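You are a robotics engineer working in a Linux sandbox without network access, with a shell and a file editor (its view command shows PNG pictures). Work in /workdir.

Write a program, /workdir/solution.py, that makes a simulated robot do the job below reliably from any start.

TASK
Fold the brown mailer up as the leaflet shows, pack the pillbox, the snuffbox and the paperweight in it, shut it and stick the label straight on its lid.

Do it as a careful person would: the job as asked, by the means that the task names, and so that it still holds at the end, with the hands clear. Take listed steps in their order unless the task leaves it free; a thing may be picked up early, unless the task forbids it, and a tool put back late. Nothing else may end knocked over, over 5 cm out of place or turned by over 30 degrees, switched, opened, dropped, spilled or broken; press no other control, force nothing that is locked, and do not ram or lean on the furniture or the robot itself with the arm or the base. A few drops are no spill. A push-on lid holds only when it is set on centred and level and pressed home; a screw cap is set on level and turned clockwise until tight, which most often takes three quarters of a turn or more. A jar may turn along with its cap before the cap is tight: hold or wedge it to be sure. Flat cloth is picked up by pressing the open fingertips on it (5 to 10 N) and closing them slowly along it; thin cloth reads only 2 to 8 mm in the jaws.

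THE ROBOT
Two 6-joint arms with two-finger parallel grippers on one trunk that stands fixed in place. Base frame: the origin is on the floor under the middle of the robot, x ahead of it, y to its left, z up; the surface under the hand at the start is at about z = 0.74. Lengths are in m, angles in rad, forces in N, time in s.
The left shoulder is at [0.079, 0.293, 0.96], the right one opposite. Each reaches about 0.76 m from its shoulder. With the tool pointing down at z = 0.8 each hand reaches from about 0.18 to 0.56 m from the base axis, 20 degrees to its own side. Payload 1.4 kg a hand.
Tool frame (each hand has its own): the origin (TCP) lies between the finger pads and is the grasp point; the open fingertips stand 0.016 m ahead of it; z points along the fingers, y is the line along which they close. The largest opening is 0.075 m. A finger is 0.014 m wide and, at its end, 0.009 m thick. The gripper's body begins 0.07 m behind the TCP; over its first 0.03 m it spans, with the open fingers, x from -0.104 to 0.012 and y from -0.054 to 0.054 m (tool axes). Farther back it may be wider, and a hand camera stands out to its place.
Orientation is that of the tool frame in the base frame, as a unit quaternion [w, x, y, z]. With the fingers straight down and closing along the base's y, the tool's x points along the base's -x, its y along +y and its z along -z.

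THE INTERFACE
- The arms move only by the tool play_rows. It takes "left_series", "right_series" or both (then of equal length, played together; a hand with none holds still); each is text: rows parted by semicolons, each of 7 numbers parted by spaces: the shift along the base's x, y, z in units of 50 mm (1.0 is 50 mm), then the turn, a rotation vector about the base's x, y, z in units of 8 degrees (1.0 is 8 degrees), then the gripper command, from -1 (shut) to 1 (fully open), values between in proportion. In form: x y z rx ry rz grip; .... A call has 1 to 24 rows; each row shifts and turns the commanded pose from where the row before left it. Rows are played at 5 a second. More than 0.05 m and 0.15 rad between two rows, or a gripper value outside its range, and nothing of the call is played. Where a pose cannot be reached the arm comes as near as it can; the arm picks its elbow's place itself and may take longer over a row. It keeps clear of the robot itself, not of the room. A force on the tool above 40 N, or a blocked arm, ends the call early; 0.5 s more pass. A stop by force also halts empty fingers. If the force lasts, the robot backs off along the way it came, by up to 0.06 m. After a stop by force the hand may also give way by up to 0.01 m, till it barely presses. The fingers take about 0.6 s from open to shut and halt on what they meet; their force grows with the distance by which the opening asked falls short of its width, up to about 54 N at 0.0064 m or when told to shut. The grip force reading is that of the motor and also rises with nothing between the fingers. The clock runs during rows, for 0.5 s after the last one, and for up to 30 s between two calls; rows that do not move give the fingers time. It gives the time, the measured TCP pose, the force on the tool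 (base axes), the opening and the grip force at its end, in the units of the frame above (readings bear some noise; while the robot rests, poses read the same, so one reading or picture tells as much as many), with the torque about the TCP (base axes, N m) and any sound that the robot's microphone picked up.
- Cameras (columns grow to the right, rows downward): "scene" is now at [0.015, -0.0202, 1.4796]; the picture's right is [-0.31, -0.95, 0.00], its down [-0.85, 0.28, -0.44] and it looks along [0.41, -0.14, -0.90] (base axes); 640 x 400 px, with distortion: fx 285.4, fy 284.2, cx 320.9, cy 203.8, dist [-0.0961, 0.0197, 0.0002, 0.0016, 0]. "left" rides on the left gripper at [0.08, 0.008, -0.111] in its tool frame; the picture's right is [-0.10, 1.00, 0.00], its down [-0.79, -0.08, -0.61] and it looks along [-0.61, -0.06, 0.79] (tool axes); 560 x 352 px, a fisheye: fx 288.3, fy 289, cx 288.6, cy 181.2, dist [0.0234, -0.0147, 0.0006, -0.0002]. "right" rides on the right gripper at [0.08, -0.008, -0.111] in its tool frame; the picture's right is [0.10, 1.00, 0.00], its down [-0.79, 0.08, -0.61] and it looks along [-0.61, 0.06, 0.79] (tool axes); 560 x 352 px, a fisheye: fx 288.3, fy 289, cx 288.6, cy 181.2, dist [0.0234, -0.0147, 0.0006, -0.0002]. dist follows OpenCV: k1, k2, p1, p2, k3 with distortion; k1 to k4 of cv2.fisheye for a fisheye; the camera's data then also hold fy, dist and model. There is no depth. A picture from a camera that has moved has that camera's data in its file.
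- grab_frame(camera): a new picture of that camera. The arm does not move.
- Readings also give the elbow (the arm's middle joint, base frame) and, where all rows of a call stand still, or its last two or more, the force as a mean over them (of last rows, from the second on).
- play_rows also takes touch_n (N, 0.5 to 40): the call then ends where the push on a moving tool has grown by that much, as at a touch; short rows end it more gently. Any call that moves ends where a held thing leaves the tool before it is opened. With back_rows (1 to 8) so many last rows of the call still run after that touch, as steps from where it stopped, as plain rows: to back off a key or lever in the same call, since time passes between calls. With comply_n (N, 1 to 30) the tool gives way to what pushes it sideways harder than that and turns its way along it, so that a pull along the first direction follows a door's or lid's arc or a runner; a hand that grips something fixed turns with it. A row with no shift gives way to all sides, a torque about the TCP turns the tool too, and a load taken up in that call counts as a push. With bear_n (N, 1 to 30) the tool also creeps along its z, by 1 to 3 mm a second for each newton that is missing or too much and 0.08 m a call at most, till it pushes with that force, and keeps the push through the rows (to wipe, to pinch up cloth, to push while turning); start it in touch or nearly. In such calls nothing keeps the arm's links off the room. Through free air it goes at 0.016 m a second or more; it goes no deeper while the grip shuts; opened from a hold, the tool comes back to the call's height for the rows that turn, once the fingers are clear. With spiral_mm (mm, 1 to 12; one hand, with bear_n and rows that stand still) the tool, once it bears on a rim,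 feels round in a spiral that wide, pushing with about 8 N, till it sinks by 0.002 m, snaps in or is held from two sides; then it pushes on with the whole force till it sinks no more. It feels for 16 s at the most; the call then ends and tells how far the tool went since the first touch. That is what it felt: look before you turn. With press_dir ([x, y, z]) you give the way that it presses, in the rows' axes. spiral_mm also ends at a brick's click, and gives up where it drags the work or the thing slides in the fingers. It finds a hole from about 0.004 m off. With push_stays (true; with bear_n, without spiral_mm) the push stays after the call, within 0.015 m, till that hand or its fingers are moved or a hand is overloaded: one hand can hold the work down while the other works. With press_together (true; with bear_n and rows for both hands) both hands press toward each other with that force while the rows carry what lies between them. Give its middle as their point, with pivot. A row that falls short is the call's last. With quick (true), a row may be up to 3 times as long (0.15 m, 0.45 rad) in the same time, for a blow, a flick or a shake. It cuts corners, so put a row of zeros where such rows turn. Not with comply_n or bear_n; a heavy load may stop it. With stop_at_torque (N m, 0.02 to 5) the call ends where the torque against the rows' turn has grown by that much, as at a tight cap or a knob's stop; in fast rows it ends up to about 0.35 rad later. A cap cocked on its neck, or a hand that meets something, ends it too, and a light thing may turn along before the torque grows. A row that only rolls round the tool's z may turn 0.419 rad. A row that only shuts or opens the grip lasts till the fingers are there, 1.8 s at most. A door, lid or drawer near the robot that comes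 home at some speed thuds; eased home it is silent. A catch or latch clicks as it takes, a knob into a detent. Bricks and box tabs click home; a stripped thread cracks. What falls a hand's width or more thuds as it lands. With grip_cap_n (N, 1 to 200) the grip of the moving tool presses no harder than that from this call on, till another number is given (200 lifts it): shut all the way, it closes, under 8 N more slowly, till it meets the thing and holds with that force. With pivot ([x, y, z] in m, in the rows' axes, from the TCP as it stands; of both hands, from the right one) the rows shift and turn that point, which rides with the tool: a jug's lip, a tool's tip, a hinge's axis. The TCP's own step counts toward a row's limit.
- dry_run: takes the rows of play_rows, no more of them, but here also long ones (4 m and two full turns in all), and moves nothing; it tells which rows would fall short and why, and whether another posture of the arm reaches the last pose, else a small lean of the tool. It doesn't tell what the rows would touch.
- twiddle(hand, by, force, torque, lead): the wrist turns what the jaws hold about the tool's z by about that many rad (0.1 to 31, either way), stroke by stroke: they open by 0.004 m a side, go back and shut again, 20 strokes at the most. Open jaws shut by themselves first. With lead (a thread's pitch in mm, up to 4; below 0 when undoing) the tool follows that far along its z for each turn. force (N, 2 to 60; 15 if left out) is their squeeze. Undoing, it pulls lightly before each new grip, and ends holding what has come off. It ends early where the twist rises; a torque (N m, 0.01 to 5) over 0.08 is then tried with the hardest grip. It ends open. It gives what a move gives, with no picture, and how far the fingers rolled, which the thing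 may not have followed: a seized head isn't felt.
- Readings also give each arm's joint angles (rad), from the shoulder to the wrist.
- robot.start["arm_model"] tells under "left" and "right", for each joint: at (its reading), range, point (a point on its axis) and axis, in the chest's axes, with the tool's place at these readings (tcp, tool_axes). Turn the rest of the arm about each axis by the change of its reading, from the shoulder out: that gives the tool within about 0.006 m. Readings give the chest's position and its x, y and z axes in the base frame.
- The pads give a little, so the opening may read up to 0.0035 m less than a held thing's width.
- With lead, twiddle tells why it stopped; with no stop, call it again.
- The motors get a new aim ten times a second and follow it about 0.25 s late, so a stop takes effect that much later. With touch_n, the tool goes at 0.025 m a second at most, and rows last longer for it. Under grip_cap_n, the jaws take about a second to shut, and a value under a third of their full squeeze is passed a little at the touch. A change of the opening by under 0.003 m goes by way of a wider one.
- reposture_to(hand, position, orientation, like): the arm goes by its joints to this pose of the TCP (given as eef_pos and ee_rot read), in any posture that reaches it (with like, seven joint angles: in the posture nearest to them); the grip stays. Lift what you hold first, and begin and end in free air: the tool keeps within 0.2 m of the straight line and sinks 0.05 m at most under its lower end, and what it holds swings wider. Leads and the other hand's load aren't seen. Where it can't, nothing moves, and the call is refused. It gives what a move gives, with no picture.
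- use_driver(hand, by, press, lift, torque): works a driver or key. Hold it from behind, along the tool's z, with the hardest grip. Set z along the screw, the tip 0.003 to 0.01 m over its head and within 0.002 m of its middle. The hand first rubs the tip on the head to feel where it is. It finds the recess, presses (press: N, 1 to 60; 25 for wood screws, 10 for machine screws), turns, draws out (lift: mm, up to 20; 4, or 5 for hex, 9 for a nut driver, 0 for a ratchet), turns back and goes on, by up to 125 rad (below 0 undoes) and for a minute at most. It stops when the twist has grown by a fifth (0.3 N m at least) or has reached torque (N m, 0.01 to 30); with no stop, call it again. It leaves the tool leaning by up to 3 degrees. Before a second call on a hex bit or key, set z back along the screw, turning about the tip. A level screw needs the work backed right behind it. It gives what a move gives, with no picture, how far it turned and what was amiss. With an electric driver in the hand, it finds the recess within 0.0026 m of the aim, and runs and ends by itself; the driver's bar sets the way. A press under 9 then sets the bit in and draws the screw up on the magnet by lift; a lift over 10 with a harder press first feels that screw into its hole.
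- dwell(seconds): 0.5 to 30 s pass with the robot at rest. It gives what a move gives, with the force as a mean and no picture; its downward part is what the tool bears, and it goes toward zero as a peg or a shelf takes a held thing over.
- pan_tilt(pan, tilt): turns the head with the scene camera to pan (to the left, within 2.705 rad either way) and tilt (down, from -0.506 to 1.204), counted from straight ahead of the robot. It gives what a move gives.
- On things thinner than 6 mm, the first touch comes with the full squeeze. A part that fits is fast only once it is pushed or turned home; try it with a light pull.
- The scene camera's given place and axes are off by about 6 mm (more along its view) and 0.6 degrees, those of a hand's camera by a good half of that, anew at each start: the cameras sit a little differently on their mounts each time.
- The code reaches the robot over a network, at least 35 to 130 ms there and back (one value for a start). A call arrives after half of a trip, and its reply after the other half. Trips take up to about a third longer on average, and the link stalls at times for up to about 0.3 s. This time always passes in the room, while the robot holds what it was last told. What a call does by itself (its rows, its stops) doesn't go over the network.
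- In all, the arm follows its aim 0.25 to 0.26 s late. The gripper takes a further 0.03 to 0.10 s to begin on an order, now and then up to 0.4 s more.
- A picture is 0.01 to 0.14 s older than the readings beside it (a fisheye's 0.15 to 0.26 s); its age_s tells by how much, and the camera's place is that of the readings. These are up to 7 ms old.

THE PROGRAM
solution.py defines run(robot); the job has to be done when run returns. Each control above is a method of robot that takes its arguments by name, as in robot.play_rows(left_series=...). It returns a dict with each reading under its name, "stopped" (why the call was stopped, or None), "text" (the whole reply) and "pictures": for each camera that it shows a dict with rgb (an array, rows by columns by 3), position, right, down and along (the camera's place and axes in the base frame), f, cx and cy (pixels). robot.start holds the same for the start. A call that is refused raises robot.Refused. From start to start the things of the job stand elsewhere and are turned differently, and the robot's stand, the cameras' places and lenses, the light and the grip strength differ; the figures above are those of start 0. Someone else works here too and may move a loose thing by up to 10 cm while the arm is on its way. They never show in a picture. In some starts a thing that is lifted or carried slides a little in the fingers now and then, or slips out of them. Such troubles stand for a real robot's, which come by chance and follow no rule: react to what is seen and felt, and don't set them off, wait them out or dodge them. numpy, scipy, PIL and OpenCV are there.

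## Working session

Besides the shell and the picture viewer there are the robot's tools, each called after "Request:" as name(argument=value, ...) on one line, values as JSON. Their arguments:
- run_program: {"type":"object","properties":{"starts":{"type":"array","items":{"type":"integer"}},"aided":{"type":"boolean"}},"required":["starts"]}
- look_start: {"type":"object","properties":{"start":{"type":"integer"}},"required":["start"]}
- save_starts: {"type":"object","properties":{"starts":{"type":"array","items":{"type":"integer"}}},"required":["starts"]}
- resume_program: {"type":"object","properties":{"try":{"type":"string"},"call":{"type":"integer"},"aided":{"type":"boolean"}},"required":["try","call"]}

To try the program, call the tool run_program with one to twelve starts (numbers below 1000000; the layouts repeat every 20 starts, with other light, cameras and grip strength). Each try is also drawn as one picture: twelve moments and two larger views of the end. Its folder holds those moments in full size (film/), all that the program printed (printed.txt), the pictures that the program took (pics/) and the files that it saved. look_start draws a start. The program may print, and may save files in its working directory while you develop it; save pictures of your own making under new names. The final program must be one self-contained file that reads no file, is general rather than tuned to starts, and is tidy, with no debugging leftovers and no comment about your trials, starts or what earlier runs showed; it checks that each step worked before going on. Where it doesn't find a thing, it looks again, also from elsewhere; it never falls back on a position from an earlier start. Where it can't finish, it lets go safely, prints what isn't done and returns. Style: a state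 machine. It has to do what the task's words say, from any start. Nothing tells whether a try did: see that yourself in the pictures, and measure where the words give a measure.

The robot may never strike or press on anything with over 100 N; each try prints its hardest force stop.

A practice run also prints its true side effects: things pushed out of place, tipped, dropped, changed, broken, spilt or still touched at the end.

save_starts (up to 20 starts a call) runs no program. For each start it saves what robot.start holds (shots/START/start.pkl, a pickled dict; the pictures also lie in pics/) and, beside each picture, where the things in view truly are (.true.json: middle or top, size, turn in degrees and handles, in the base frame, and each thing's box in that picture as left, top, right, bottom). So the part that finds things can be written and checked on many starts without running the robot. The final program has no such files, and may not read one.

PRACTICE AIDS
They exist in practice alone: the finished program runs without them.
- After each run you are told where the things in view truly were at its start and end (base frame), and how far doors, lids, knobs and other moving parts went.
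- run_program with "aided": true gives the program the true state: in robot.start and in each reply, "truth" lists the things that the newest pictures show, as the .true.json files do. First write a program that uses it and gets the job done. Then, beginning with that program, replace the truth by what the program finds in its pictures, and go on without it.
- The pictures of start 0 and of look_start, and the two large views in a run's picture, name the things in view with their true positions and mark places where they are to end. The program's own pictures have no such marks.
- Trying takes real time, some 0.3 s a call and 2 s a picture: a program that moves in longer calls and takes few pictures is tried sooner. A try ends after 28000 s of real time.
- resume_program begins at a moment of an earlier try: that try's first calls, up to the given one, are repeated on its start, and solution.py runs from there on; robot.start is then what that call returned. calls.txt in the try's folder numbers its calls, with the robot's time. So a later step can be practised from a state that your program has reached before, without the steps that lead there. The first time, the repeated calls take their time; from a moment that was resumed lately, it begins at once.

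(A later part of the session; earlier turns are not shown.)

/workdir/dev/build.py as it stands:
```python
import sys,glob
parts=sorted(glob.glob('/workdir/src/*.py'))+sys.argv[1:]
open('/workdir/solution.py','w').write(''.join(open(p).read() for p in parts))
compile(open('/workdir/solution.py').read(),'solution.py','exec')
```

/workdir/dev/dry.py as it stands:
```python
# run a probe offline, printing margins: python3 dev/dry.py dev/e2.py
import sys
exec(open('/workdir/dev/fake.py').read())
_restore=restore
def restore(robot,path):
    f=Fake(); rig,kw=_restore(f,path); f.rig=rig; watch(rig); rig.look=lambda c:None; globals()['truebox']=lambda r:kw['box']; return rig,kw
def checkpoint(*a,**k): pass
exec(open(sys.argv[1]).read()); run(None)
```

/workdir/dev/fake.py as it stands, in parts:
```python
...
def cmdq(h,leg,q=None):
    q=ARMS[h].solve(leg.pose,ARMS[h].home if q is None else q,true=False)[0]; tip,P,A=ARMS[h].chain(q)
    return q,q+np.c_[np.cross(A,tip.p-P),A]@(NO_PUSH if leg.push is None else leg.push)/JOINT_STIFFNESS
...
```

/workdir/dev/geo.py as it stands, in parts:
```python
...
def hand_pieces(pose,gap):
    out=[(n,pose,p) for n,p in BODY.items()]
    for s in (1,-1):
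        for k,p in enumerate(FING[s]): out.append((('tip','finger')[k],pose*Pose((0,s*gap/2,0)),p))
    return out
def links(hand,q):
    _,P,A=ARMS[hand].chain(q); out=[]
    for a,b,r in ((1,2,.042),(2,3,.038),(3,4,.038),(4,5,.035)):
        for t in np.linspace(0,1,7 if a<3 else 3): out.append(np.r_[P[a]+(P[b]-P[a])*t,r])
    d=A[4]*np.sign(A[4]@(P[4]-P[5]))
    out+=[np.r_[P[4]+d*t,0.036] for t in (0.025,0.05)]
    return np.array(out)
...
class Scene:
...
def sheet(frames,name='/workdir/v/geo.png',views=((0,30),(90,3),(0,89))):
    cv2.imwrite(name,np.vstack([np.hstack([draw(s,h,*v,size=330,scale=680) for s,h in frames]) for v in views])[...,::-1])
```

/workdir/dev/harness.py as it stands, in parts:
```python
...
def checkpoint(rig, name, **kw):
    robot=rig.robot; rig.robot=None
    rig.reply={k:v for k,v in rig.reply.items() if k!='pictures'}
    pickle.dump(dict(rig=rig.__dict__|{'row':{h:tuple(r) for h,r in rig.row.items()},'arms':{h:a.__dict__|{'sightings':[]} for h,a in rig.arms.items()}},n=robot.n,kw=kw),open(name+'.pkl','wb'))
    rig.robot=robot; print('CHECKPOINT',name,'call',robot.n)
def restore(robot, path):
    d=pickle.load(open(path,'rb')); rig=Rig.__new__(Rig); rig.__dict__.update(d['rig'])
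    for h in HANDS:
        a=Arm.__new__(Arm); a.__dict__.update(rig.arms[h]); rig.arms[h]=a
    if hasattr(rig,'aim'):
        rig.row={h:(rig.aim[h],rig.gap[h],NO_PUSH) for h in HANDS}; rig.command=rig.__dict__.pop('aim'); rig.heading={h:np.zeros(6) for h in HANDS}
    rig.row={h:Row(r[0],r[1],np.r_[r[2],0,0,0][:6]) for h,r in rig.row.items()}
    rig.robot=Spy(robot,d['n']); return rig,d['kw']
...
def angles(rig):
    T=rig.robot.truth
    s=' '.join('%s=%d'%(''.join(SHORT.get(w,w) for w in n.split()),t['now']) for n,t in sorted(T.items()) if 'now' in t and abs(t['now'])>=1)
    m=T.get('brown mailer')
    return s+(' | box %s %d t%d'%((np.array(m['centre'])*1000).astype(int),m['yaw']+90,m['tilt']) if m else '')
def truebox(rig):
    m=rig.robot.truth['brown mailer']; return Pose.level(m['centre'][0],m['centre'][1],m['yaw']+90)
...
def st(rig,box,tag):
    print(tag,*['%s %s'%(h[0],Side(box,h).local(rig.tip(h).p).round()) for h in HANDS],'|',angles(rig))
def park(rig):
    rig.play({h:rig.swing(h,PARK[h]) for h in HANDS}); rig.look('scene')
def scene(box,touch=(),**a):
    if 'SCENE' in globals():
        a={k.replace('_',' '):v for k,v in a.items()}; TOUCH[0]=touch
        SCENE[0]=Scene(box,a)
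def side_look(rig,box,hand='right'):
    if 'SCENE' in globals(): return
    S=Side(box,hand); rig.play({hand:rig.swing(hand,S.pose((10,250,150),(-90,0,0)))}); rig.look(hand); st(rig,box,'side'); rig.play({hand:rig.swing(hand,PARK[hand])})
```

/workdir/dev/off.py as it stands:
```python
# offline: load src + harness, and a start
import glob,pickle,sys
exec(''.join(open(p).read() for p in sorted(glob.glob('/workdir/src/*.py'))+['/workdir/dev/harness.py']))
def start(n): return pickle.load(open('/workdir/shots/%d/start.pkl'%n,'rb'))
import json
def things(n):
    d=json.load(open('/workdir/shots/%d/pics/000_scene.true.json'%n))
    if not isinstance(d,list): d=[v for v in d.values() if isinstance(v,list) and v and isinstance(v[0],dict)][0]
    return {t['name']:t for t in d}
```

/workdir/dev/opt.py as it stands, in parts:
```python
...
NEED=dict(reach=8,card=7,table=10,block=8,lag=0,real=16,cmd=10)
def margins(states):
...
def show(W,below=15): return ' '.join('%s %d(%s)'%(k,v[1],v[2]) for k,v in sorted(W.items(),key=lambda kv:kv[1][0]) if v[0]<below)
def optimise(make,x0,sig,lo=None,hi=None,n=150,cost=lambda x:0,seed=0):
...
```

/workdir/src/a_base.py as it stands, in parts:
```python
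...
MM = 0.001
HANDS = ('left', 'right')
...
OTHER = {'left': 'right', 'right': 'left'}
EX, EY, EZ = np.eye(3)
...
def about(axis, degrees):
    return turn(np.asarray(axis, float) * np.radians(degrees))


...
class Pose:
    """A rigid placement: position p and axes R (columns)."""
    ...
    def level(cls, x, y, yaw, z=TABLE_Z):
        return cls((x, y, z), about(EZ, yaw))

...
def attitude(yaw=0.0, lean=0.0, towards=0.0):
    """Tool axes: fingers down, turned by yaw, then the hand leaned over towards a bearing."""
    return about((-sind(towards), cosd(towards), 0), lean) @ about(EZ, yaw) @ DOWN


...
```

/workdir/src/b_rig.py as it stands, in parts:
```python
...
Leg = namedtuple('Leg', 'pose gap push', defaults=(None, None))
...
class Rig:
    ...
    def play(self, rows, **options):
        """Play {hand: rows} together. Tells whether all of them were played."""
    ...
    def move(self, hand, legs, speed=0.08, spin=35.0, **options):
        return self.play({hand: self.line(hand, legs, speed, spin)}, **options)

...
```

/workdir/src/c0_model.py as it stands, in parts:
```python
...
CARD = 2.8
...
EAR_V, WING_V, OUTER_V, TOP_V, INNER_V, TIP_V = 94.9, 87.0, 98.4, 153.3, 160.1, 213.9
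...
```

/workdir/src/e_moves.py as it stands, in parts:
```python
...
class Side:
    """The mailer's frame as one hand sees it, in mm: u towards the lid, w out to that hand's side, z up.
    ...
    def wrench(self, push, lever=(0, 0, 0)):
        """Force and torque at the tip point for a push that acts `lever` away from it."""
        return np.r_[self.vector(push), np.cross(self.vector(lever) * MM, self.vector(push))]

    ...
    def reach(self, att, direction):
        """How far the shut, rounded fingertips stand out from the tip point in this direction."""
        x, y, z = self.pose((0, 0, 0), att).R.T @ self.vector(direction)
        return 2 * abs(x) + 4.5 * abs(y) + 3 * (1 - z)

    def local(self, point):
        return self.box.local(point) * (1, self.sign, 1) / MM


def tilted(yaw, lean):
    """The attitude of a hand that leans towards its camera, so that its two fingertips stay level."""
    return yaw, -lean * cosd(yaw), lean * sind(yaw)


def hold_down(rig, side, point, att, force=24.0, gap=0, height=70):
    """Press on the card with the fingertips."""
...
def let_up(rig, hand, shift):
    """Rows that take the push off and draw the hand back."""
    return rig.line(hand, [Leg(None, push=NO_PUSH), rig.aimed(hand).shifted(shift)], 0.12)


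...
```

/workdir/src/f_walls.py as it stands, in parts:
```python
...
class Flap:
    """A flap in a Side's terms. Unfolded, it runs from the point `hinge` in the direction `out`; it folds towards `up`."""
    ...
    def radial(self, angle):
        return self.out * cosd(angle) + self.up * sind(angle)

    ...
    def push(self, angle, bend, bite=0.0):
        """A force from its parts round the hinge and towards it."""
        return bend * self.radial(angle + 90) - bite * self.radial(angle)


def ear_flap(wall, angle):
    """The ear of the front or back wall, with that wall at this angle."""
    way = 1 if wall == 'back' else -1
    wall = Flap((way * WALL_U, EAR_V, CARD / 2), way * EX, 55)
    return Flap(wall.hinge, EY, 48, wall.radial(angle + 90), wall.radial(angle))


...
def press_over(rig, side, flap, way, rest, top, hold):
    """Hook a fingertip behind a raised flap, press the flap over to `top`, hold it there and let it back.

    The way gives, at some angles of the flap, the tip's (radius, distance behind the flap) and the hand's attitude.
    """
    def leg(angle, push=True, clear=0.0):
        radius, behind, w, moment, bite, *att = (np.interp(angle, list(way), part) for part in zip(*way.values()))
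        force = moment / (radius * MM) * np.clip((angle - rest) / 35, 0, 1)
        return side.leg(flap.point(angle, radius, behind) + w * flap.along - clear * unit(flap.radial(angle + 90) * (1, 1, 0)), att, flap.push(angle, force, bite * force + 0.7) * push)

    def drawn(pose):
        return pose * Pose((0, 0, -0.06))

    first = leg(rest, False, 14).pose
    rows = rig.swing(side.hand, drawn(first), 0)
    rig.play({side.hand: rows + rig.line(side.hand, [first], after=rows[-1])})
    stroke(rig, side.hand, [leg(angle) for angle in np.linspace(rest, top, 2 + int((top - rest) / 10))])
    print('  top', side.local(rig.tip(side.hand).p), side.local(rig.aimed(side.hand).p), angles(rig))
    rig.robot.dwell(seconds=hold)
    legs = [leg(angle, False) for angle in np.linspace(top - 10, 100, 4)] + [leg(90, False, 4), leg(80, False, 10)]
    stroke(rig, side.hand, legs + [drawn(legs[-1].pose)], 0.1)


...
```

```bash
cd /workdir; python3 - <<'E'
exec(open('/workdir/dev/off.py').read())
import glob
for n in range(20):
    T={}
    for f in glob.glob('/workdir/shots/%d/pics/*.true.json'%n):
        for t in json.load(open(f))['things']: T[t['name']]=t
    f=T.get('label feeder'); s=''
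    if f:
        c=np.array(f['centre'][:2]); R=about(EZ,f['yaw'])[:2,:2]; P=np.array([(a,b) for a in(-.06,.06) for b in(-.059,.059)])@R.T+c; k=P[:,1].argmax()
        s='feeder (%.2f %.2f) yaw %4d top corner (%.2f %.2f) xr %.2f..%.2f'%(*c,f['yaw'],*P[k],P[:,0].min(),P[:,0].max())
    g=lambda k:'(%.2f %.2f)'%tuple(T[k]['centre'][:2]) if k in T else '?'
    print(n,'box',g('brown mailer'),int(T['brown mailer']['yaw']+90),s,'label',g('label'),'pill',g('pillbox'),'snuff',g('snuffbox'),'pw',g('paperweight'))
E
```

```text
0 box (0.33 -0.07) 7  label (0.42 -0.43) pill (0.24 0.11) snuff (0.57 0.23) pw (0.35 0.19)
1 box (0.33 0.01) -11  label (0.48 -0.24) pill (0.42 0.37) snuff (0.41 0.28) pw (0.55 0.29)
2 box (0.26 -0.16) 4  label (0.44 -0.45) pill (0.47 0.24) snuff (0.22 0.21) pw (0.44 0.10)
3 box (0.41 -0.11) 25 feeder (0.45 -0.47) yaw  -69 top corner (0.48 -0.39) xr 0.37..0.53 label (0.41 -0.48) pill (0.46 0.25) snuff (0.72 0.21) pw (0.60 0.16)
4 box (0.24 -0.08) 18  label (0.45 -0.46) pill (0.33 0.15) snuff (0.22 0.26) pw (0.43 0.09)
5 box (0.26 -0.15) -25 feeder (0.39 -0.44) yaw  -75 top corner (0.43 -0.36) xr 0.32..0.46 label (0.34 -0.45) pill (0.53 0.14) snuff (0.26 0.15) pw (0.48 0.06)
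6 box (0.29 -0.03) 4  label (0.38 -0.33) pill (0.46 0.17) snuff (0.51 0.36) pw (0.42 0.35)
7 box (0.30 -0.03) -4  label (0.39 -0.35) pill (0.38 0.21) snuff (0.43 0.35) pw (0.27 0.24)
8 box (0.28 -0.12) 2  label (0.48 -0.33) pill (0.50 0.22) snuff (0.35 0.22) pw (0.43 0.12)
9 box (0.34 0.06) 15  label (0.40 -0.24) pill (0.63 0.27) snuff (0.36 0.38) pw (0.43 0.28)
10 box (0.32 -0.10) 22 feeder (0.35 -0.45) yaw  -80 top corner (0.40 -0.38) xr 0.28..0.42 label (0.31 -0.46) pill (0.29 0.15) snuff (0.39 0.14) pw (0.47 0.11)
11 box (0.38 -0.09) -32  label (0.45 -0.50) pill (0.32 0.13) snuff (0.40 0.17) pw (0.55 0.10)
12 box (0.28 0.06) -27 feeder (0.29 -0.28) yaw -125 top corner (0.27 -0.19) xr 0.21..0.37 label (0.25 -0.25) pill (0.28 0.43) snuff (0.29 0.31) pw (0.38 0.39)
13 box (0.31 0.01) -16  label (0.39 -0.31) pill (0.23 0.33) snuff (0.42 0.37) pw (0.48 0.26)
14 box (0.21 0.09) 0  label (0.33 -0.26) pill (0.22 0.50) snuff (0.35 0.33) pw (0.38 0.44)
15 box (0.38 -0.16) 1  label (0.49 -0.41) pill (0.34 0.27) snuff (0.33 0.13) pw (0.48 0.07)
16 box (0.37 -0.03) -11 feeder (0.39 -0.36) yaw  -68 top corner (0.42 -0.29) xr 0.31..0.47 label (0.35 -0.38) pill (0.29 0.31) snuff (0.50 0.29) pw (0.36 0.26)
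17 box (0.27 -0.01) 17  label (0.46 -0.36) pill (0.21 0.34) snuff (0.33 0.22) pw (0.25 0.23)
18 box (0.37 0.02) 2  label (0.51 -0.41) pill (0.28 0.28) snuff (0.40 0.28) pw (0.48 0.28)
19 box (0.32 -0.08) 9  label (0.33 -0.41) pill (0.29 0.27) snuff (0.51 0.18) pw (0.35 0.28)
```

View /workdir/v/top.png

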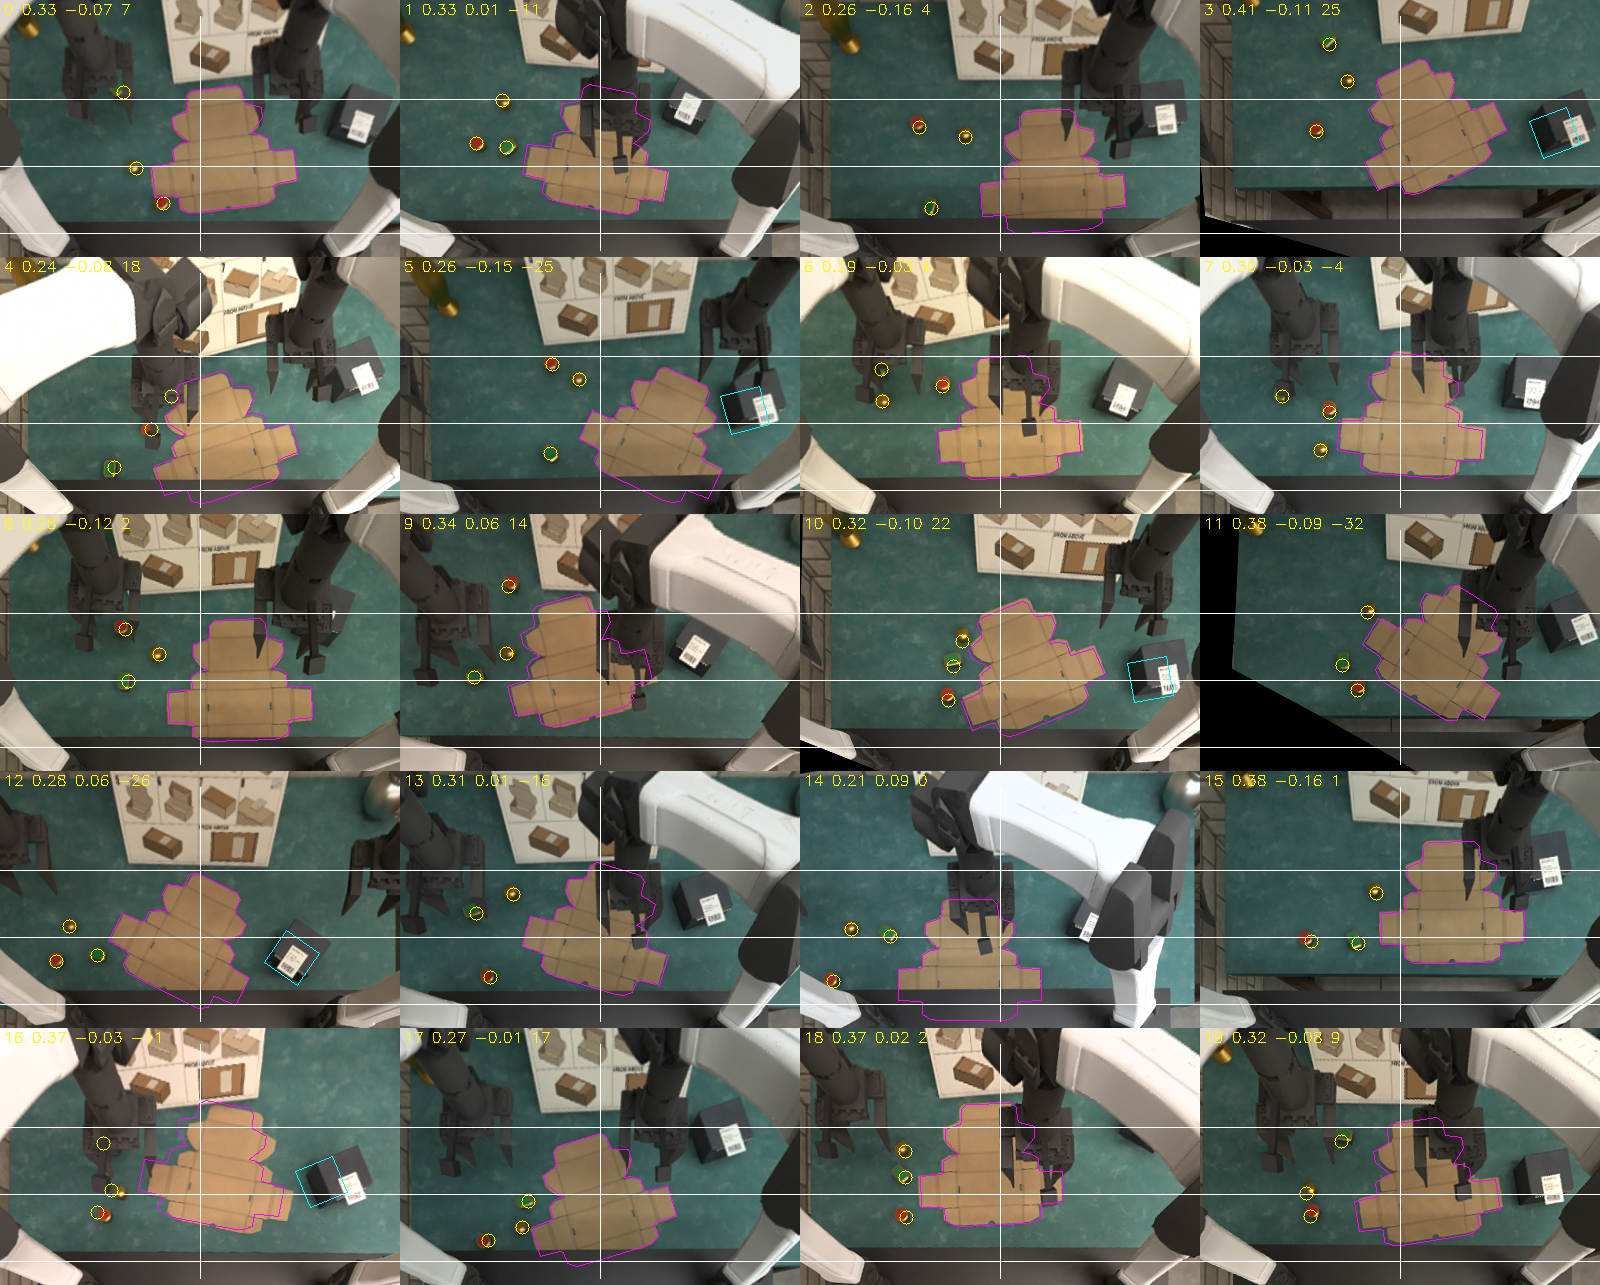

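```bash
cd /workdir; cat > src/g_sides.py <<'E'


# ------------------------------------------------------ ears and side walls

EAR_WAY = {'front': {-20: (36, 9, 20, 0.08, 0.2, -75, -18, 15, 0),
                     45: (36, 9, 14, 0.08, 0.2, -75, -16, 20, 0),
                     90: (35, 6, 12, 0.08, 0.2, -75, -5, 22, 0),
                     125: (34, 8, 12, 0.08, 0.2, -80, 0, 26, 0),
                     160: (33, 9, 12, 0.09, 0.2, -80, 4, 24, 0)},
           'back': {-20: (38, 10, 24, 0.08, 0.2, -75, 10, 28, 0),
                    45: (38, 9, 16, 0.08, 0.2, -72, 0, 33, 0),
                    90: (36, 6, 12, 0.08, 0.2, -70, -15, 31, 0),
                    125: (34, 8, 12, 0.08, 0.2, -75, -24, 28, 0),
                    160: (33, 9, 12, 0.09, 0.2, -80, -30, 24, 0)}}
FLOOR_HOLD = (5, 35, 3), (0, -30, 22)


def strip_point(outer, bend, reach, behind=0.0):
    """A point by a side wall's inner panel, `reach` from its hinge, with the wall folded by these angles."""
    strip = Flap((0, OUTER_V, CARD / 2), EY, TOP_V - OUTER_V)
    hinge = strip.point(outer) + (INNER_V - TOP_V) * strip.radial(outer + bend / 2)
    return hinge + reach * strip.radial(outer + bend) - behind * strip.radial(outer + bend + 90)


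def roll_leg(side, outer, bend, reach, behind, lean, gap, inward, down):
    """The inner fingertip on the inner panel's back, the hand leaned outwards, the other finger outside the wall."""
    axes = side.box.R @ about(EX, -side.sign * lean) @ attitude(0, 34, 180)
    outward = axes[:, 1] * side.sign
    point = side.pose(strip_point(outer, bend, reach, behind) + 6 * EX, (0, 0, 0)).p
    pose = Pose(point + (outward * (gap / 2 + 3.5) + 3 * axes[:, 2]) * MM, axes)
    return Leg(pose, gap * MM, side.wrench((0, -inward, -down)))


ROLL = [(30, 30, 46, 14, 5, 0, 1.5, 0), (60, 30, 38, 7, 15, 0, 2, 0), (90, 25, 34, 5.4, 28, 18, 2.5, 0.8), (91, 55, 32, 5.4, 40, 45, 3, 3),
        (91, 90, 31, 5.4, 40, 58, 3, 5), (91, 105, 30, 5.4, 35, 50, 4, 4.5), (91, 120, 30, 5.4, 28, 41, 5, 4), (91, 150, 30, 5.4, 14, 25.5, 6, 3),
        (91, 180, 30, 5, 0, 9, 6, 2)]
E
cat > dev/g4.py <<'E'
exec(open('/workdir/dev/opt.py').read())
NEED.update(card=8)
def states(x,X=0.39,Y=0,hand='right',only=None):
    box=Pose.level(X,Y,0);W,Hs=Side(box,hand),Side(box,OTHER[hand]); o=OTHER[hand]
    H=Hs.leg((x[0],x[1],3),x[2:5],(0,0,-18),0); S=[]
    for wall,phis in (('back',(-20,45,90,125,160)),('front',(0,45,90,125,160))):
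        for phi in phis:
            f=ear_flap(wall,84); r,b,z,m,bi,*att=(np.interp(phi,list(EAR_WAY[wall]),p) for p in zip(*EAR_WAY[wall].values()))
            leg=W.leg(f.point(phi,r,b)+z*f.along,att,f.push(phi,2.5,1)); n='%s %s ear'%(hand,wall)
            A={'back':84,'front':84,hand+' back ear':88,n:phi,o+' back ear':88,o+' front ear':88}
            S.append((Scene(box,A),{hand:(leg,(n,)),o:(H,())}))
    for k in ROLL:
        A={'back':86,'front':86,hand+' outer':k[0],hand+' top':k[1]/2,hand+' inner':k[1]/2,o+' outer':90,o+' top':90,o+' inner':90}|{'%s %s ear'%(h,w):90 for h in HANDS for w in ('front','back')}
        S.append((Scene(box,A),{hand:(roll_leg(W,*k),tuple(hand+n for n in(' outer',' top',' inner'))),o:(H,())}))
    return S if only is None else [S[i] for i in only]
if __name__=='__main__':
    x=(5,35,0,-30,22)
    for i,s in enumerate(states(x)): print(i,show(margins([s]),3))
    for x0 in (x,(-8,35,90,-10,35)):
        optimise(lambda x:states(x,only=(3,4,9,12,18)),x0,(4,4,10,4,4),(-25,10,-40,-45,0),(25,50,120,0,45),n=60)
    sheet([(s,[(h,l.pose,l.gap or 0,cmdq(h,l)[0]) for h,(l,_) in hs.items()]) for s,hs in states(x,only=(10,12,14,16,18))])
E
python3 dev/g4.py
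```

```text
0 l.card -1(body/left front ear@0) r.card 5(finger/right back ear@0) l.lag -1(@0)
1 l.card -1(body/left front ear@0) l.lag -1(@0) r.card 8(finger/right back ear@0)
2 l.card -1(body/left front ear@0) l.lag -1(@0) r.card 9(finger/right back ear@0)
3 l.card -1(body/left front ear@0) l.lag -1(@0) r.card 8(body/right front ear@0)
4 l.card -1(body/left front ear@0) r.card 0(body/front@0) l.lag -1(@0)
5 l.card -1(body/left front ear@0) r.card 5(finger/right front ear@0) l.lag -1(@0)
6 l.card -1(body/left front ear@0) l.lag -1(@0) r.card 8(finger/right front ear@0)
7 l.card -1(body/left front ear@0) l.lag -1(@0) r.card 7(finger/right front ear@0)
8 l.card -1(body/left front ear@0) l.lag -1(@0) r.card 8(finger/right front ear@0)
9 l.card -1(body/left front ear@0) r.card 4(link@0) l.lag -1(@0)
10 l.card -3(body/left top@0) r.card 5(finger/right inner@0) l.lag -1(@0)
11 l.card -3(body/left top@0) l.lag -1(@0) r.card 6(finger/right inner@0)
12 l.card -3(body/left top@0) l.lag -1(@0)
13 l.card -3(body/left top@0) l.lag -1(@0) r.card 10(tip/right back ear@0)
14 l.card -3(body/left top@0) l.lag -1(@0) r.card 6(tip/right back ear@0)
15 l.card -3(body/left top@0) r.card 4(tip/right back ear@0) l.lag -1(@0)
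16 l.card -3(body/left top@0) r.card 2(tip/right back ear@0) l.lag -1(@0)
17 l.card -3(body/left top@0) r.card 2(tip/right back ear@0) l.lag -1(@0)
18 l.card -3(body/left top@0) r.card 2(finger/right front ear@0) l.lag -1(@0)
best -12.0 [  5.  32.  16. -31.  21.] r.card 0(body/front@1) l.card 0(body/left wing@3) l.lag -1(@0) l.block 8(cam@0) r.reach 11(c6@1) real 19(links@4) r.table 22(body@1)
best -10.9 [-10.  36.  88.  -9.  35.] r.card 0(body/front@1) l.card 2(finger/left top@3) real 12(body@1) r.reach 11(c6@1) l.lag 10(@0) r.table 22(body@1)
```

```bash
cd /workdir; cat > dev/g3.py <<'E'
exec(open('/workdir/dev/opt.py').read())
NEED.update(card=8,table=30)
def states(wall,x,phi,X=0.39,walls=(76,88)):
    box=Pose.level(X,0,0);L,R=Side(box,'left'),Side(box,'right'); H=L.leg((-3,180,3),tilted(108,10),(0,0,-18),50); S=[]
    for W in walls:
        f=ear_flap(wall,W); r,z,*att=x; n=f.radial(phi+90)
        leg=R.leg(f.point(phi,r,1.4+R.reach(att,n))+z*f.along,att,f.push(phi,2.5,1))
        S.append((Scene(box,{'back':W,'front':W,'right %s ear'%wall:phi,'right %s ear'%('back' if wall=='front' else 'front'):-20 if wall=='back' else 90,'left back ear':-20,'left front ear':-20}),{'right':(leg,('right front ear','right back ear')),'left':(H,())}))
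    return S
for wall,G in (('front',{125:(-80,0,20),158:(-80,4,15)}),('back',{90:(-70,-12,28),125:(-75,-20,18),158:(-80,-22,14)})):
    for phi,att in G.items():
        x=(34,14,*att); print(wall,phi,show(margins(states(wall,x,phi)),4))
        optimise(lambda x:states(wall,x,phi),x,(2,3,8,5,5),(30,12,-85,-45,0),(40,30,130,25,50),n=50,cost=lambda y:0.15*(y[1]-12)+0.04*np.abs(y[2:]-np.array(att)).sum())
E
python3 dev/g3.py
```

```text
front 125 r.card 6(finger/right front ear@1)
best -0.9 [ 32.  12. -80.   6.  26.] r.card 8(finger/right front ear@1) l.card 14(body/left wing@1) r.reach 20(j6@0) r.table 43(body@1)
front 158 r.card 2(link@1)
best -3.4 [ 35.  15. -80.   7.  29.] r.card 6(finger/right front ear@1) l.card 14(body/left wing@1) r.table 39(body@1) r.reach 18(j6@0)
back 90 r.card 0(body/right wing@1) r.table 33(body@1)
best -1.8 [ 40.  12. -64. -18.  24.] r.card 7(finger/right back ear@0) l.card 14(body/left wing@1) r.table 40(body@1)
back 125 r.card 1(body/right wing@1)
best -1.5 [ 39.  15. -75. -25.  20.] r.card 8(body/right front ear@1) l.card 14(body/left wing@1) r.reach 16(c6@1) r.table 41(body@1)
back 158 r.card -5(body/right wing@1) r.reach 10(c6@1)
best -7.1 [ 40.  16. -76. -31.  12.] r.card 2(body/front@1) r.reach 12(c6@1) l.card 14(body/left wing@1)
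```

View /workdir/v/geo.png

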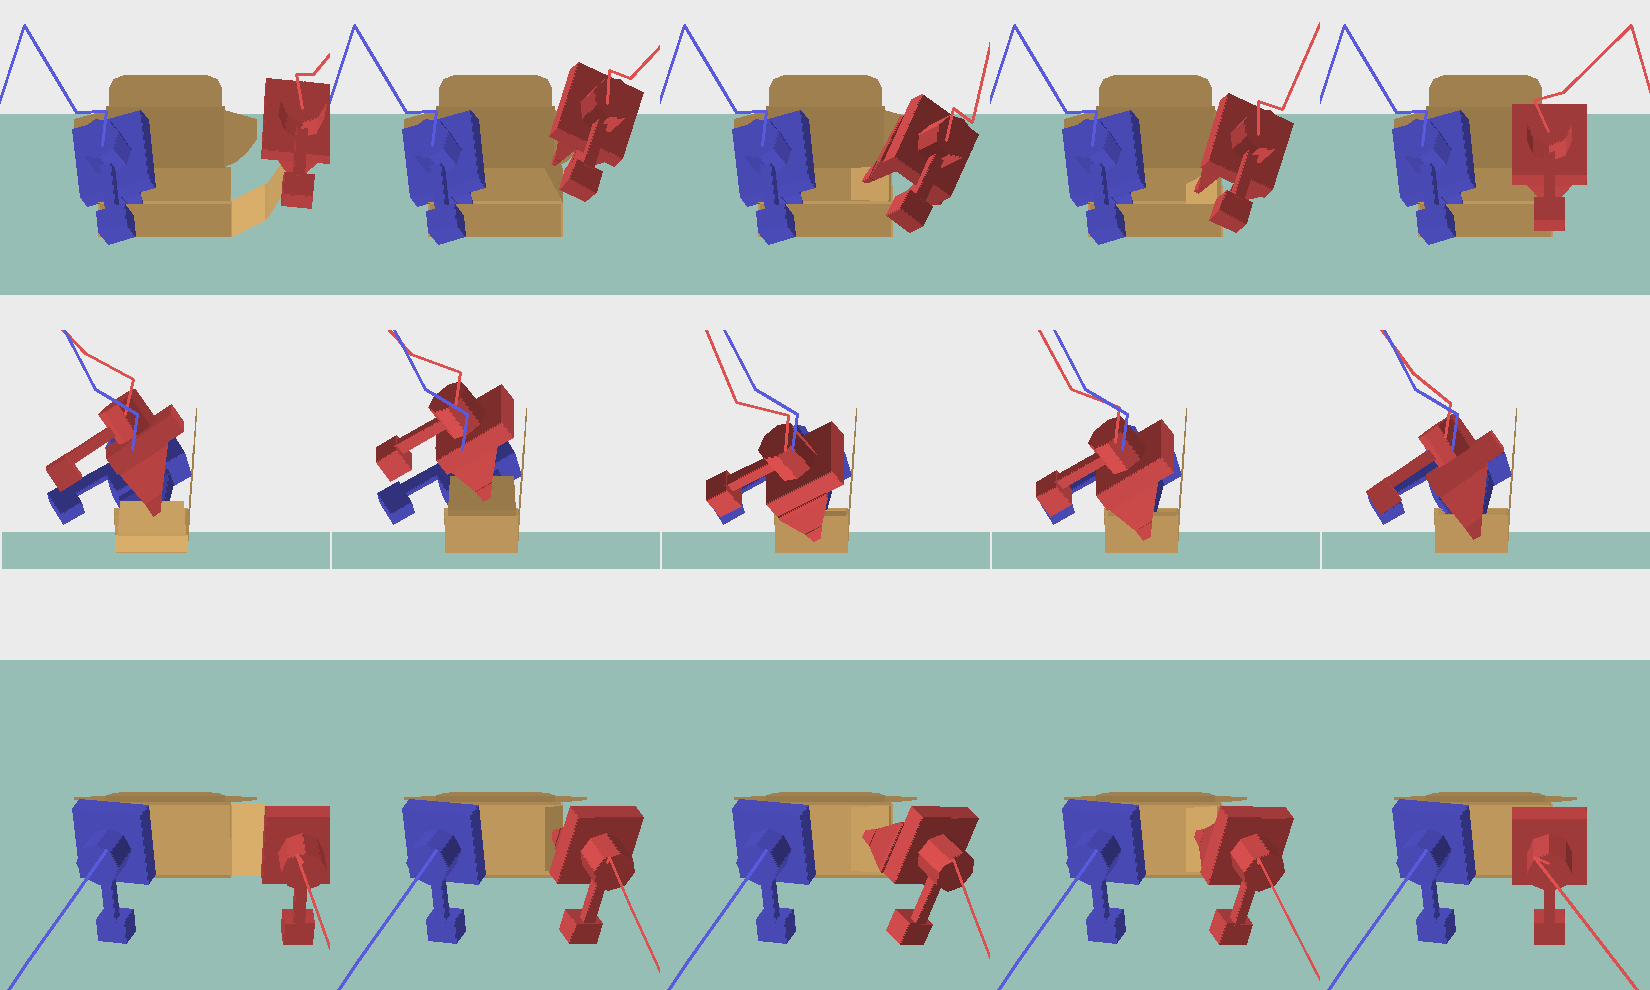

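```bash
cd /workdir; python3 - <<'E'
s=open('dev/g3.py').read()
a=s.index("for wall,G in")
s=s[:a]+'''for wall,G in (('back',{-20:(0,0,45),10:(0,-5,45),45:(0,-25,42),90:(0,-36,25),125:(0,-38,15),158:(0,-40,10)}),):
    for phi,att in G.items():
        x=(36,16,*att); print(wall,phi,show(margins(states(wall,x,phi)),4))
        optimise(lambda x:states(wall,x,phi),x,(2,3,8,5,5),(30,12,-85,-45,0),(40,30,130,25,50),n=50,cost=lambda y:0.15*(y[1]-12)+0.06*np.abs(y[2:]-np.array(att)).sum())
'''
open('dev/g3.py','w').write(s)
E
python3 dev/g3.py
```

```text
back -20 r.card -1(finger/right back ear@1)
best -1.7 [40. 30.  2.  1. 47.] r.card 10(finger/right back ear@0) l.card 14(body/left wing@1)
back 10 r.card 1(finger/right back ear@1)
best -0.7 [40. 30. -0. -0. 48.] r.card 12(finger/right back ear@0) l.card 14(body/left wing@1)
back 45 r.card 6(finger/right back ear@1)
best -1.5 [ 39.  16.   2. -25.  42.] r.card 9(finger/right back ear@1) r.table 35(cam@1) l.card 14(body/left wing@1)
back 90 r.table 32(cam@1) r.card 10(finger/right back ear@1)
best -0.7 [ 39.  17.  -2. -35.  21.] r.card 10(body/tuck@1) l.card 14(body/left wing@1) r.table 38(cam@1)
back 125 r.card 6(finger/right back ear@1)
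best -2.6 [ 40.  16.   0. -39.  15.] r.card 8(finger/right back ear@1) r.table 33(cam@1) l.card 14(body/left wing@1)
back 158 r.card -3(body/right wing@1) r.table 33(cam@1)
best -6.7 [ 40.  18.   0. -45.   0.] r.table 26(cam@1) r.card 8(body/lid@1) l.card 14(body/left wing@1)
```

```bash
cd /workdir; python3 - <<'E'
s=open('src/g_sides.py').read()
a=s.index("EAR_WAY ="); b=s.index("def strip_point")
s=s[:a]+'''EAR_WAY = {'front': {-20: (38, 9, 24, 0.08, 0.2, -75, -18, 15, 0),
                     45: (37, 9, 16, 0.08, 0.2, -75, -16, 20, 0),
                     90: (35, 6, 14, 0.08, 0.2, -75, -5, 22, 0),
                     125: (34, 8, 14, 0.08, 0.2, -80, 4, 26, 0),
                     160: (35, 9, 14, 0.09, 0.2, -80, 6, 27, 0)},
           'back': {-20: (38, 9, 26, 0.08, 0.2, 0, 0, 46, 0),
                    10: (38, 9, 26, 0.08, 0.2, 0, -3, 47, 0),
                    45: (38, 9, 18, 0.08, 0.2, 0, -25, 42, 0),
                    90: (38, 8, 17, 0.08, 0.2, 0, -35, 21, 0),
                    125: (38, 8, 16, 0.08, 0.2, 0, -39, 14, 0),
                    160: (38, 7, 17, 0.09, 0.2, 0, -43, 3, 0)}}


def fold_ears(rig, box, hand, state):
    """Sweep one side's two ears far into the box, so that they spring back to square."""
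    side = Side(box, hand)
    hold_down(rig, Side(box, OTHER[hand]), (-3, 180, 3), tilted(108, 10), 18, 50)
    for wall in ('back', 'front'):
        scene(box,(hand+' back ear',hand+' front ear'),**state)
        press_over(rig, side, ear_flap(wall, state[wall]), EAR_WAY[wall], state.get(f'{hand} {wall} ear', 0), 158, 5); st(rig,box,'ear')
        state[f'{hand} {wall} ear']=90; scene(box,**state)
        rig.move(hand, [side.pose((-40, 190, 130), (-30, -10, 25))], 0.15)
    rig.play({OTHER[hand]: let_up(rig, OTHER[hand], 0.09 * EZ)})


'''+s[b:]
open('src/g_sides.py','w').write(s)
s=open('src/f_walls.py').read()
s=s.replace("legs = [leg(angle, False) for angle in np.linspace(top - 10, 100, 4)] + [leg(90, False, 4), leg(80, False, 10)]","legs = [leg(angle, False) for angle in np.linspace(top - 10, 100, 4)] + [leg(88, False, 3), leg(78, False, 8)]")
open('src/f_walls.py','w').write(s)
E
cat > dev/e2.py <<'E'
def run(robot):
    rig,kw=restore(robot,'/workdir/runs/043_start16/p6.pkl'); box=kw['box']
    state={'back':71,'front':81}; scene(box,**state)
    for hand in ('right','left'):
        if 'SCENE' not in globals(): side_look(rig,box,hand)
        fold_ears(rig,box,hand,state)
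        park(rig)
    side_look(rig,box,'left'); side_look(rig,box)
    checkpoint(rig,'p7',box=truebox(rig))
E
python3 dev/dry.py dev/e2.py | grep -E 'real|other|card|block|lim';  python3 dev/build.py dev/harness.py dev/e2.py
```

```text
stroke<press_ove r.card 7(finger/right back ear@0/18)
stroke<press_ove r.card 0(finger/right front ear@4/18)
park<run         l.lim 10(j4@16/17) r.lim 9(j4@8/17)
hold_down<fold_ears r.lim 11(j4@0/27)
stroke<press_ove l.card 7(finger/left back ear@0/18)
stroke<press_ove l.card 0(finger/left front ear@4/18)
park<run         l.lim 10(j4@8/16) r.lim 9(j4@15/16)
```

Request:
resume_program(try="043_start16", call=120, aided=true)

```text
start 16: the program ran to its end; ended at 387 s after 42 calls; force stops 0; side effects: none; picture: runs/049_start16/film.png
truly, at the start (base frame, m): brown mailer middle [0.369, -0.034, 0.741], turned -101.0 degrees; pillbox middle [0.295, 0.306, 0.751], turned -124.0 degrees; brown mailer inside top [0.373, -0.035, 0.743], turned -101.0 degrees; snuffbox middle [0.502, 0.289, 0.751], turned -43.0 degrees; paperweight middle [0.364, 0.264, 0.751], turned -109.0 degrees; label middle [0.346, -0.382, 0.815], turned -68.0 degrees; label feeder middle [0.388, -0.365, 0.777], turned -68.0 degrees; brown mailer left front ear middle [0.316, 0.096, 0.741], turned to -0.0 degrees (shut 90.0, open 0.0); brown mailer left inner wall middle [0.406, 0.149, 0.741], turned to -0.0 degrees (shut 90.0, open 0.0); brown mailer left wall top middle [0.4, 0.12, 0.741], turned to -0.0 degrees (shut 90.0, open 0.0); brown mailer left outer wall middle [0.394, 0.09, 0.741], turned to -0.0 degrees (shut 90.0, open 0.0); brown mailer front wall middle [0.292, -0.018, 0.741], turned to 0.0 degrees (shut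 90.0, open 0.0); brown mailer left back ear middle [0.469, 0.066, 0.741], turned to 0.0 degrees (shut 90.0, open 0.0); brown mailer right inner wall middle [0.333, -0.217, 0.741], turned to 0.0 degrees (shut 90.0, open 0.0); brown mailer back wall middle [0.447, -0.049, 0.741], turned to -0.0 degrees (shut 90.0, open 0.0); brown mailer right wall top middle [0.339, -0.188, 0.741], turned to -0.0 degrees (shut 90.0, open 0.0)
truly, at the end (base frame, m): brown mailer middle [0.414, -0.023, 0.742], turned -97.0 degrees; pillbox middle [0.295, 0.306, 0.751], turned -124.0 degrees; brown mailer inside top [0.418, -0.024, 0.743], turned -97.0 degrees; snuffbox middle [0.502, 0.289, 0.751], turned -43.0 degrees; paperweight middle [0.364, 0.264, 0.751], turned -109.0 degrees; label middle [0.346, -0.382, 0.815], turned -68.0 degrees; label feeder middle [0.388, -0.365, 0.777], turned -68.0 degrees; brown mailer right inner wall middle [0.392, -0.209, 0.741], turned to 0.4 degrees (shut 90.0, open 0.0); brown mailer right wall top middle [0.395, -0.179, 0.742], turned to -0.4 degrees (shut 90.0, open 0.0); brown mailer right lid wing middle [0.468, -0.123, 0.848], turned to 72.9 degrees (shut 90.0, open 0.0); brown mailer right front ear middle [0.37, -0.109, 0.771], turned to 101.1 degrees (shut 90.0, open 0.0); brown mailer right outer wall middle [0.399, -0.148, 0.742], turned to 0.0 degrees (shut 90.0, open 0.0); brown mailer left inner wall middle [0.437, 0.162, 0.742], turned to 0.5 degrees (shut 90.0, open 0.0); brown mailer left front ear middle [0.373, 0.1, 0.767], turned to 0.9 degrees (shut 90.0, open 0.0); brown mailer right back ear middle [0.44, -0.123, 0.773], turned to 87.2 degrees (shut 90.0, open 0.0); brown mailer left wall top middle [0.433, 0.132, 0.742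], turned to -0.5 degrees (shut 90.0, open 0.0)
truly, parts that move: brown mailer left front ear turns from 90 (shut) to 0 (open) degrees: -0 at the start, -5.1 to 10.9 on the way, 0.9 at the end; brown mailer left inner wall turns from 90 (shut) to 0 (open) degrees: -0 at the start, -0 to 1 on the way, 0.5 at the end; brown mailer left wall top turns from 90 (shut) to 0 (open) degrees: -0 at the start, -0.9 to 0.3 on the way, -0.5 at the end; brown mailer left outer wall turns from 90 (shut) to 0 (open) degrees: -0 at the start, -0.1 to 0.2 on the way, 0.2 at the end; brown mailer front wall turns from 90 (shut) to 0 (open) degrees: 0 at the start, 0 to 138.3 on the way, 81.3 at the end; brown mailer left back ear turns from 90 (shut) to 0 (open) degrees: 0 at the start, -2.7 to 126.6 on the way, 73 at the end; brown mailer right inner wall turns from 90 (shut) to 0 (open) degrees: 0 at the start, 0 to 0.5 on the way, 0.4 at the end; brown mailer back wall turns from 90 (shut) to 0 (open) degrees: -0 at the start, -0 to 73 on the way, 73 at the end
side l [-172.  398.  230.] r [ 10. 251. 149.] | B=71 RBe=-1 RFe=-1 Rlidw=10 | box [397  -4 742] -2 t0
  top [49.8 80.9 29.2] [37.4 62.3 24.2] B=63 LBe=-1 LFe=-1 RBe=149 Rlidw=125 | box [397  -4 742] -2 t0
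ear l [ -6. 181.   0.] r [ -7. 146.  73.] | LBe=-1 LFe=-1 RBe=87 RFe=-1 | box [397  -4 742] -2 t0
  top [-45.7  75.6  12.1] [-32.6  65.9  18.6] F=69 LBe=-1 LFe=-1 RBe=87 RFe=172 | box [397  -4 742] -2 t0
ear l [ -6. 181.   0.] r [-33. 140.  75.] | LBe=-1 LFe=-1 RBe=87 RFe=101 | box [397  -4 742] -2 t0
side l [  9. 249. 150.] r [-145.  403.  229.] | B=63 LBe=-1 LFe=-1 Llidw=2 | box [397  -4 742] -2 t0
  top [51.9 70.5 33.8] [37.4 62.3 24.2] B=72 LBe=122 LFe=-1 Llidw=32 RBe=87 | box [417 -12 742] -9 t0
ear l [ -6. 144.  74.] r [ -5. 188.   0.] | LBe=73 LFe=-1 RBe=87 RFe=101 | box [417 -12 742] -9 t0
  top [-34.1  84.7  26.2] [-32.6  65.9  18.6] LBe=73 LFe=10 RBe=87 RFe=101 | box [414 -24 741] -7 t0
ear l [-32. 137.  77.] r [ -3. 196.   0.] | LBe=73 RBe=87 RFe=101 | box [414 -24 742] -7 t0
side l [  9. 249. 149.] r [-144.  404.  228.] | F=81 LBe=73 Llidw=32 lid=-1 | box [414 -23 742] -7 t0
side l [-173.  398.  230.] r [ 10. 253. 149.] | B=73 lid=-1 RBe=87 RFe=101 Rlidw=72 | box [414 -23 742] -7 t0
CHECKPOINT p7 call 162
```

```bash
cd /workdir
cat > dev/g3.py <<'E'
exec(open('/workdir/dev/opt.py').read())
NEED.update(card=8,table=30)
box=Pose.level(0.39,0,0);L,R=Side(box,'left'),Side(box,'right')
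def wing_margin(leg,W):
    sc=Scene(box,{'back':W}); sel=np.isin(sc.own,['right wing','lid','tuck']); P=sc.pts[sel]
    q=cmdq('right',leg)[0]; Lk=links('right',q)
    return min(min((p.sdf(T.local(P)).min()*1000-1.4,n) for n,T,p in hand_pieces(leg.pose,0)),((np.linalg.norm(P[::2,None]-Lk[:,:3],axis=2)-Lk[:,3]).min()*1000,'link'))
if __name__=='__main__':
  way=EAR_WAY['back']
  for phi in (0,15,30,45,60,75,90,110,130,158):
    r,b,z,m,bi,*att=(np.interp(phi,list(way),p) for p in zip(*way.values())); f=ear_flap('back',71)
    leg=R.leg(f.point(phi,r,b)+z*f.along,att)
    print(phi,R.local(leg.pose.p).round(),['%d:%d %s'%(W,*wing_margin(leg,W)) for W in (71,80,90,100)])
E
python3 dev/g3.py
```

```text
0 [ 68. 133.  23.] ['71:17 body', '80:16 body', '90:17 body', '100:20 body']
15 [ 59. 134.  25.] ['71:18 body', '80:17 body', '90:16 body', '100:15 body']
30 [ 48. 132.  25.] ['71:25 body', '80:16 body', '90:14 body', '100:13 body']
45 [ 38. 128.  25.] ['71:28 finger', '80:22 finger', '90:14 body', '100:9 body']
60 [ 30. 121.  27.] ['71:35 finger', '80:21 finger', '90:8 finger', '100:2 body']
75 [ 24. 113.  29.] ['71:35 body', '80:24 body', '90:7 finger', '100:-7 finger']
90 [ 21. 103.  30.] ['71:39 body', '80:20 body', '90:6 body', '100:-6 finger']
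110 [20. 89. 29.] ['71:40 body', '80:21 body', '90:1 body', '100:-12 body']
130 [24. 76. 28.] ['71:38 body', '80:20 body', '90:1 body', '100:-15 body']
158 [37. 62. 24.] ['71:27 tip', '80:15 body', '90:-3 body', '100:-15 body']
```

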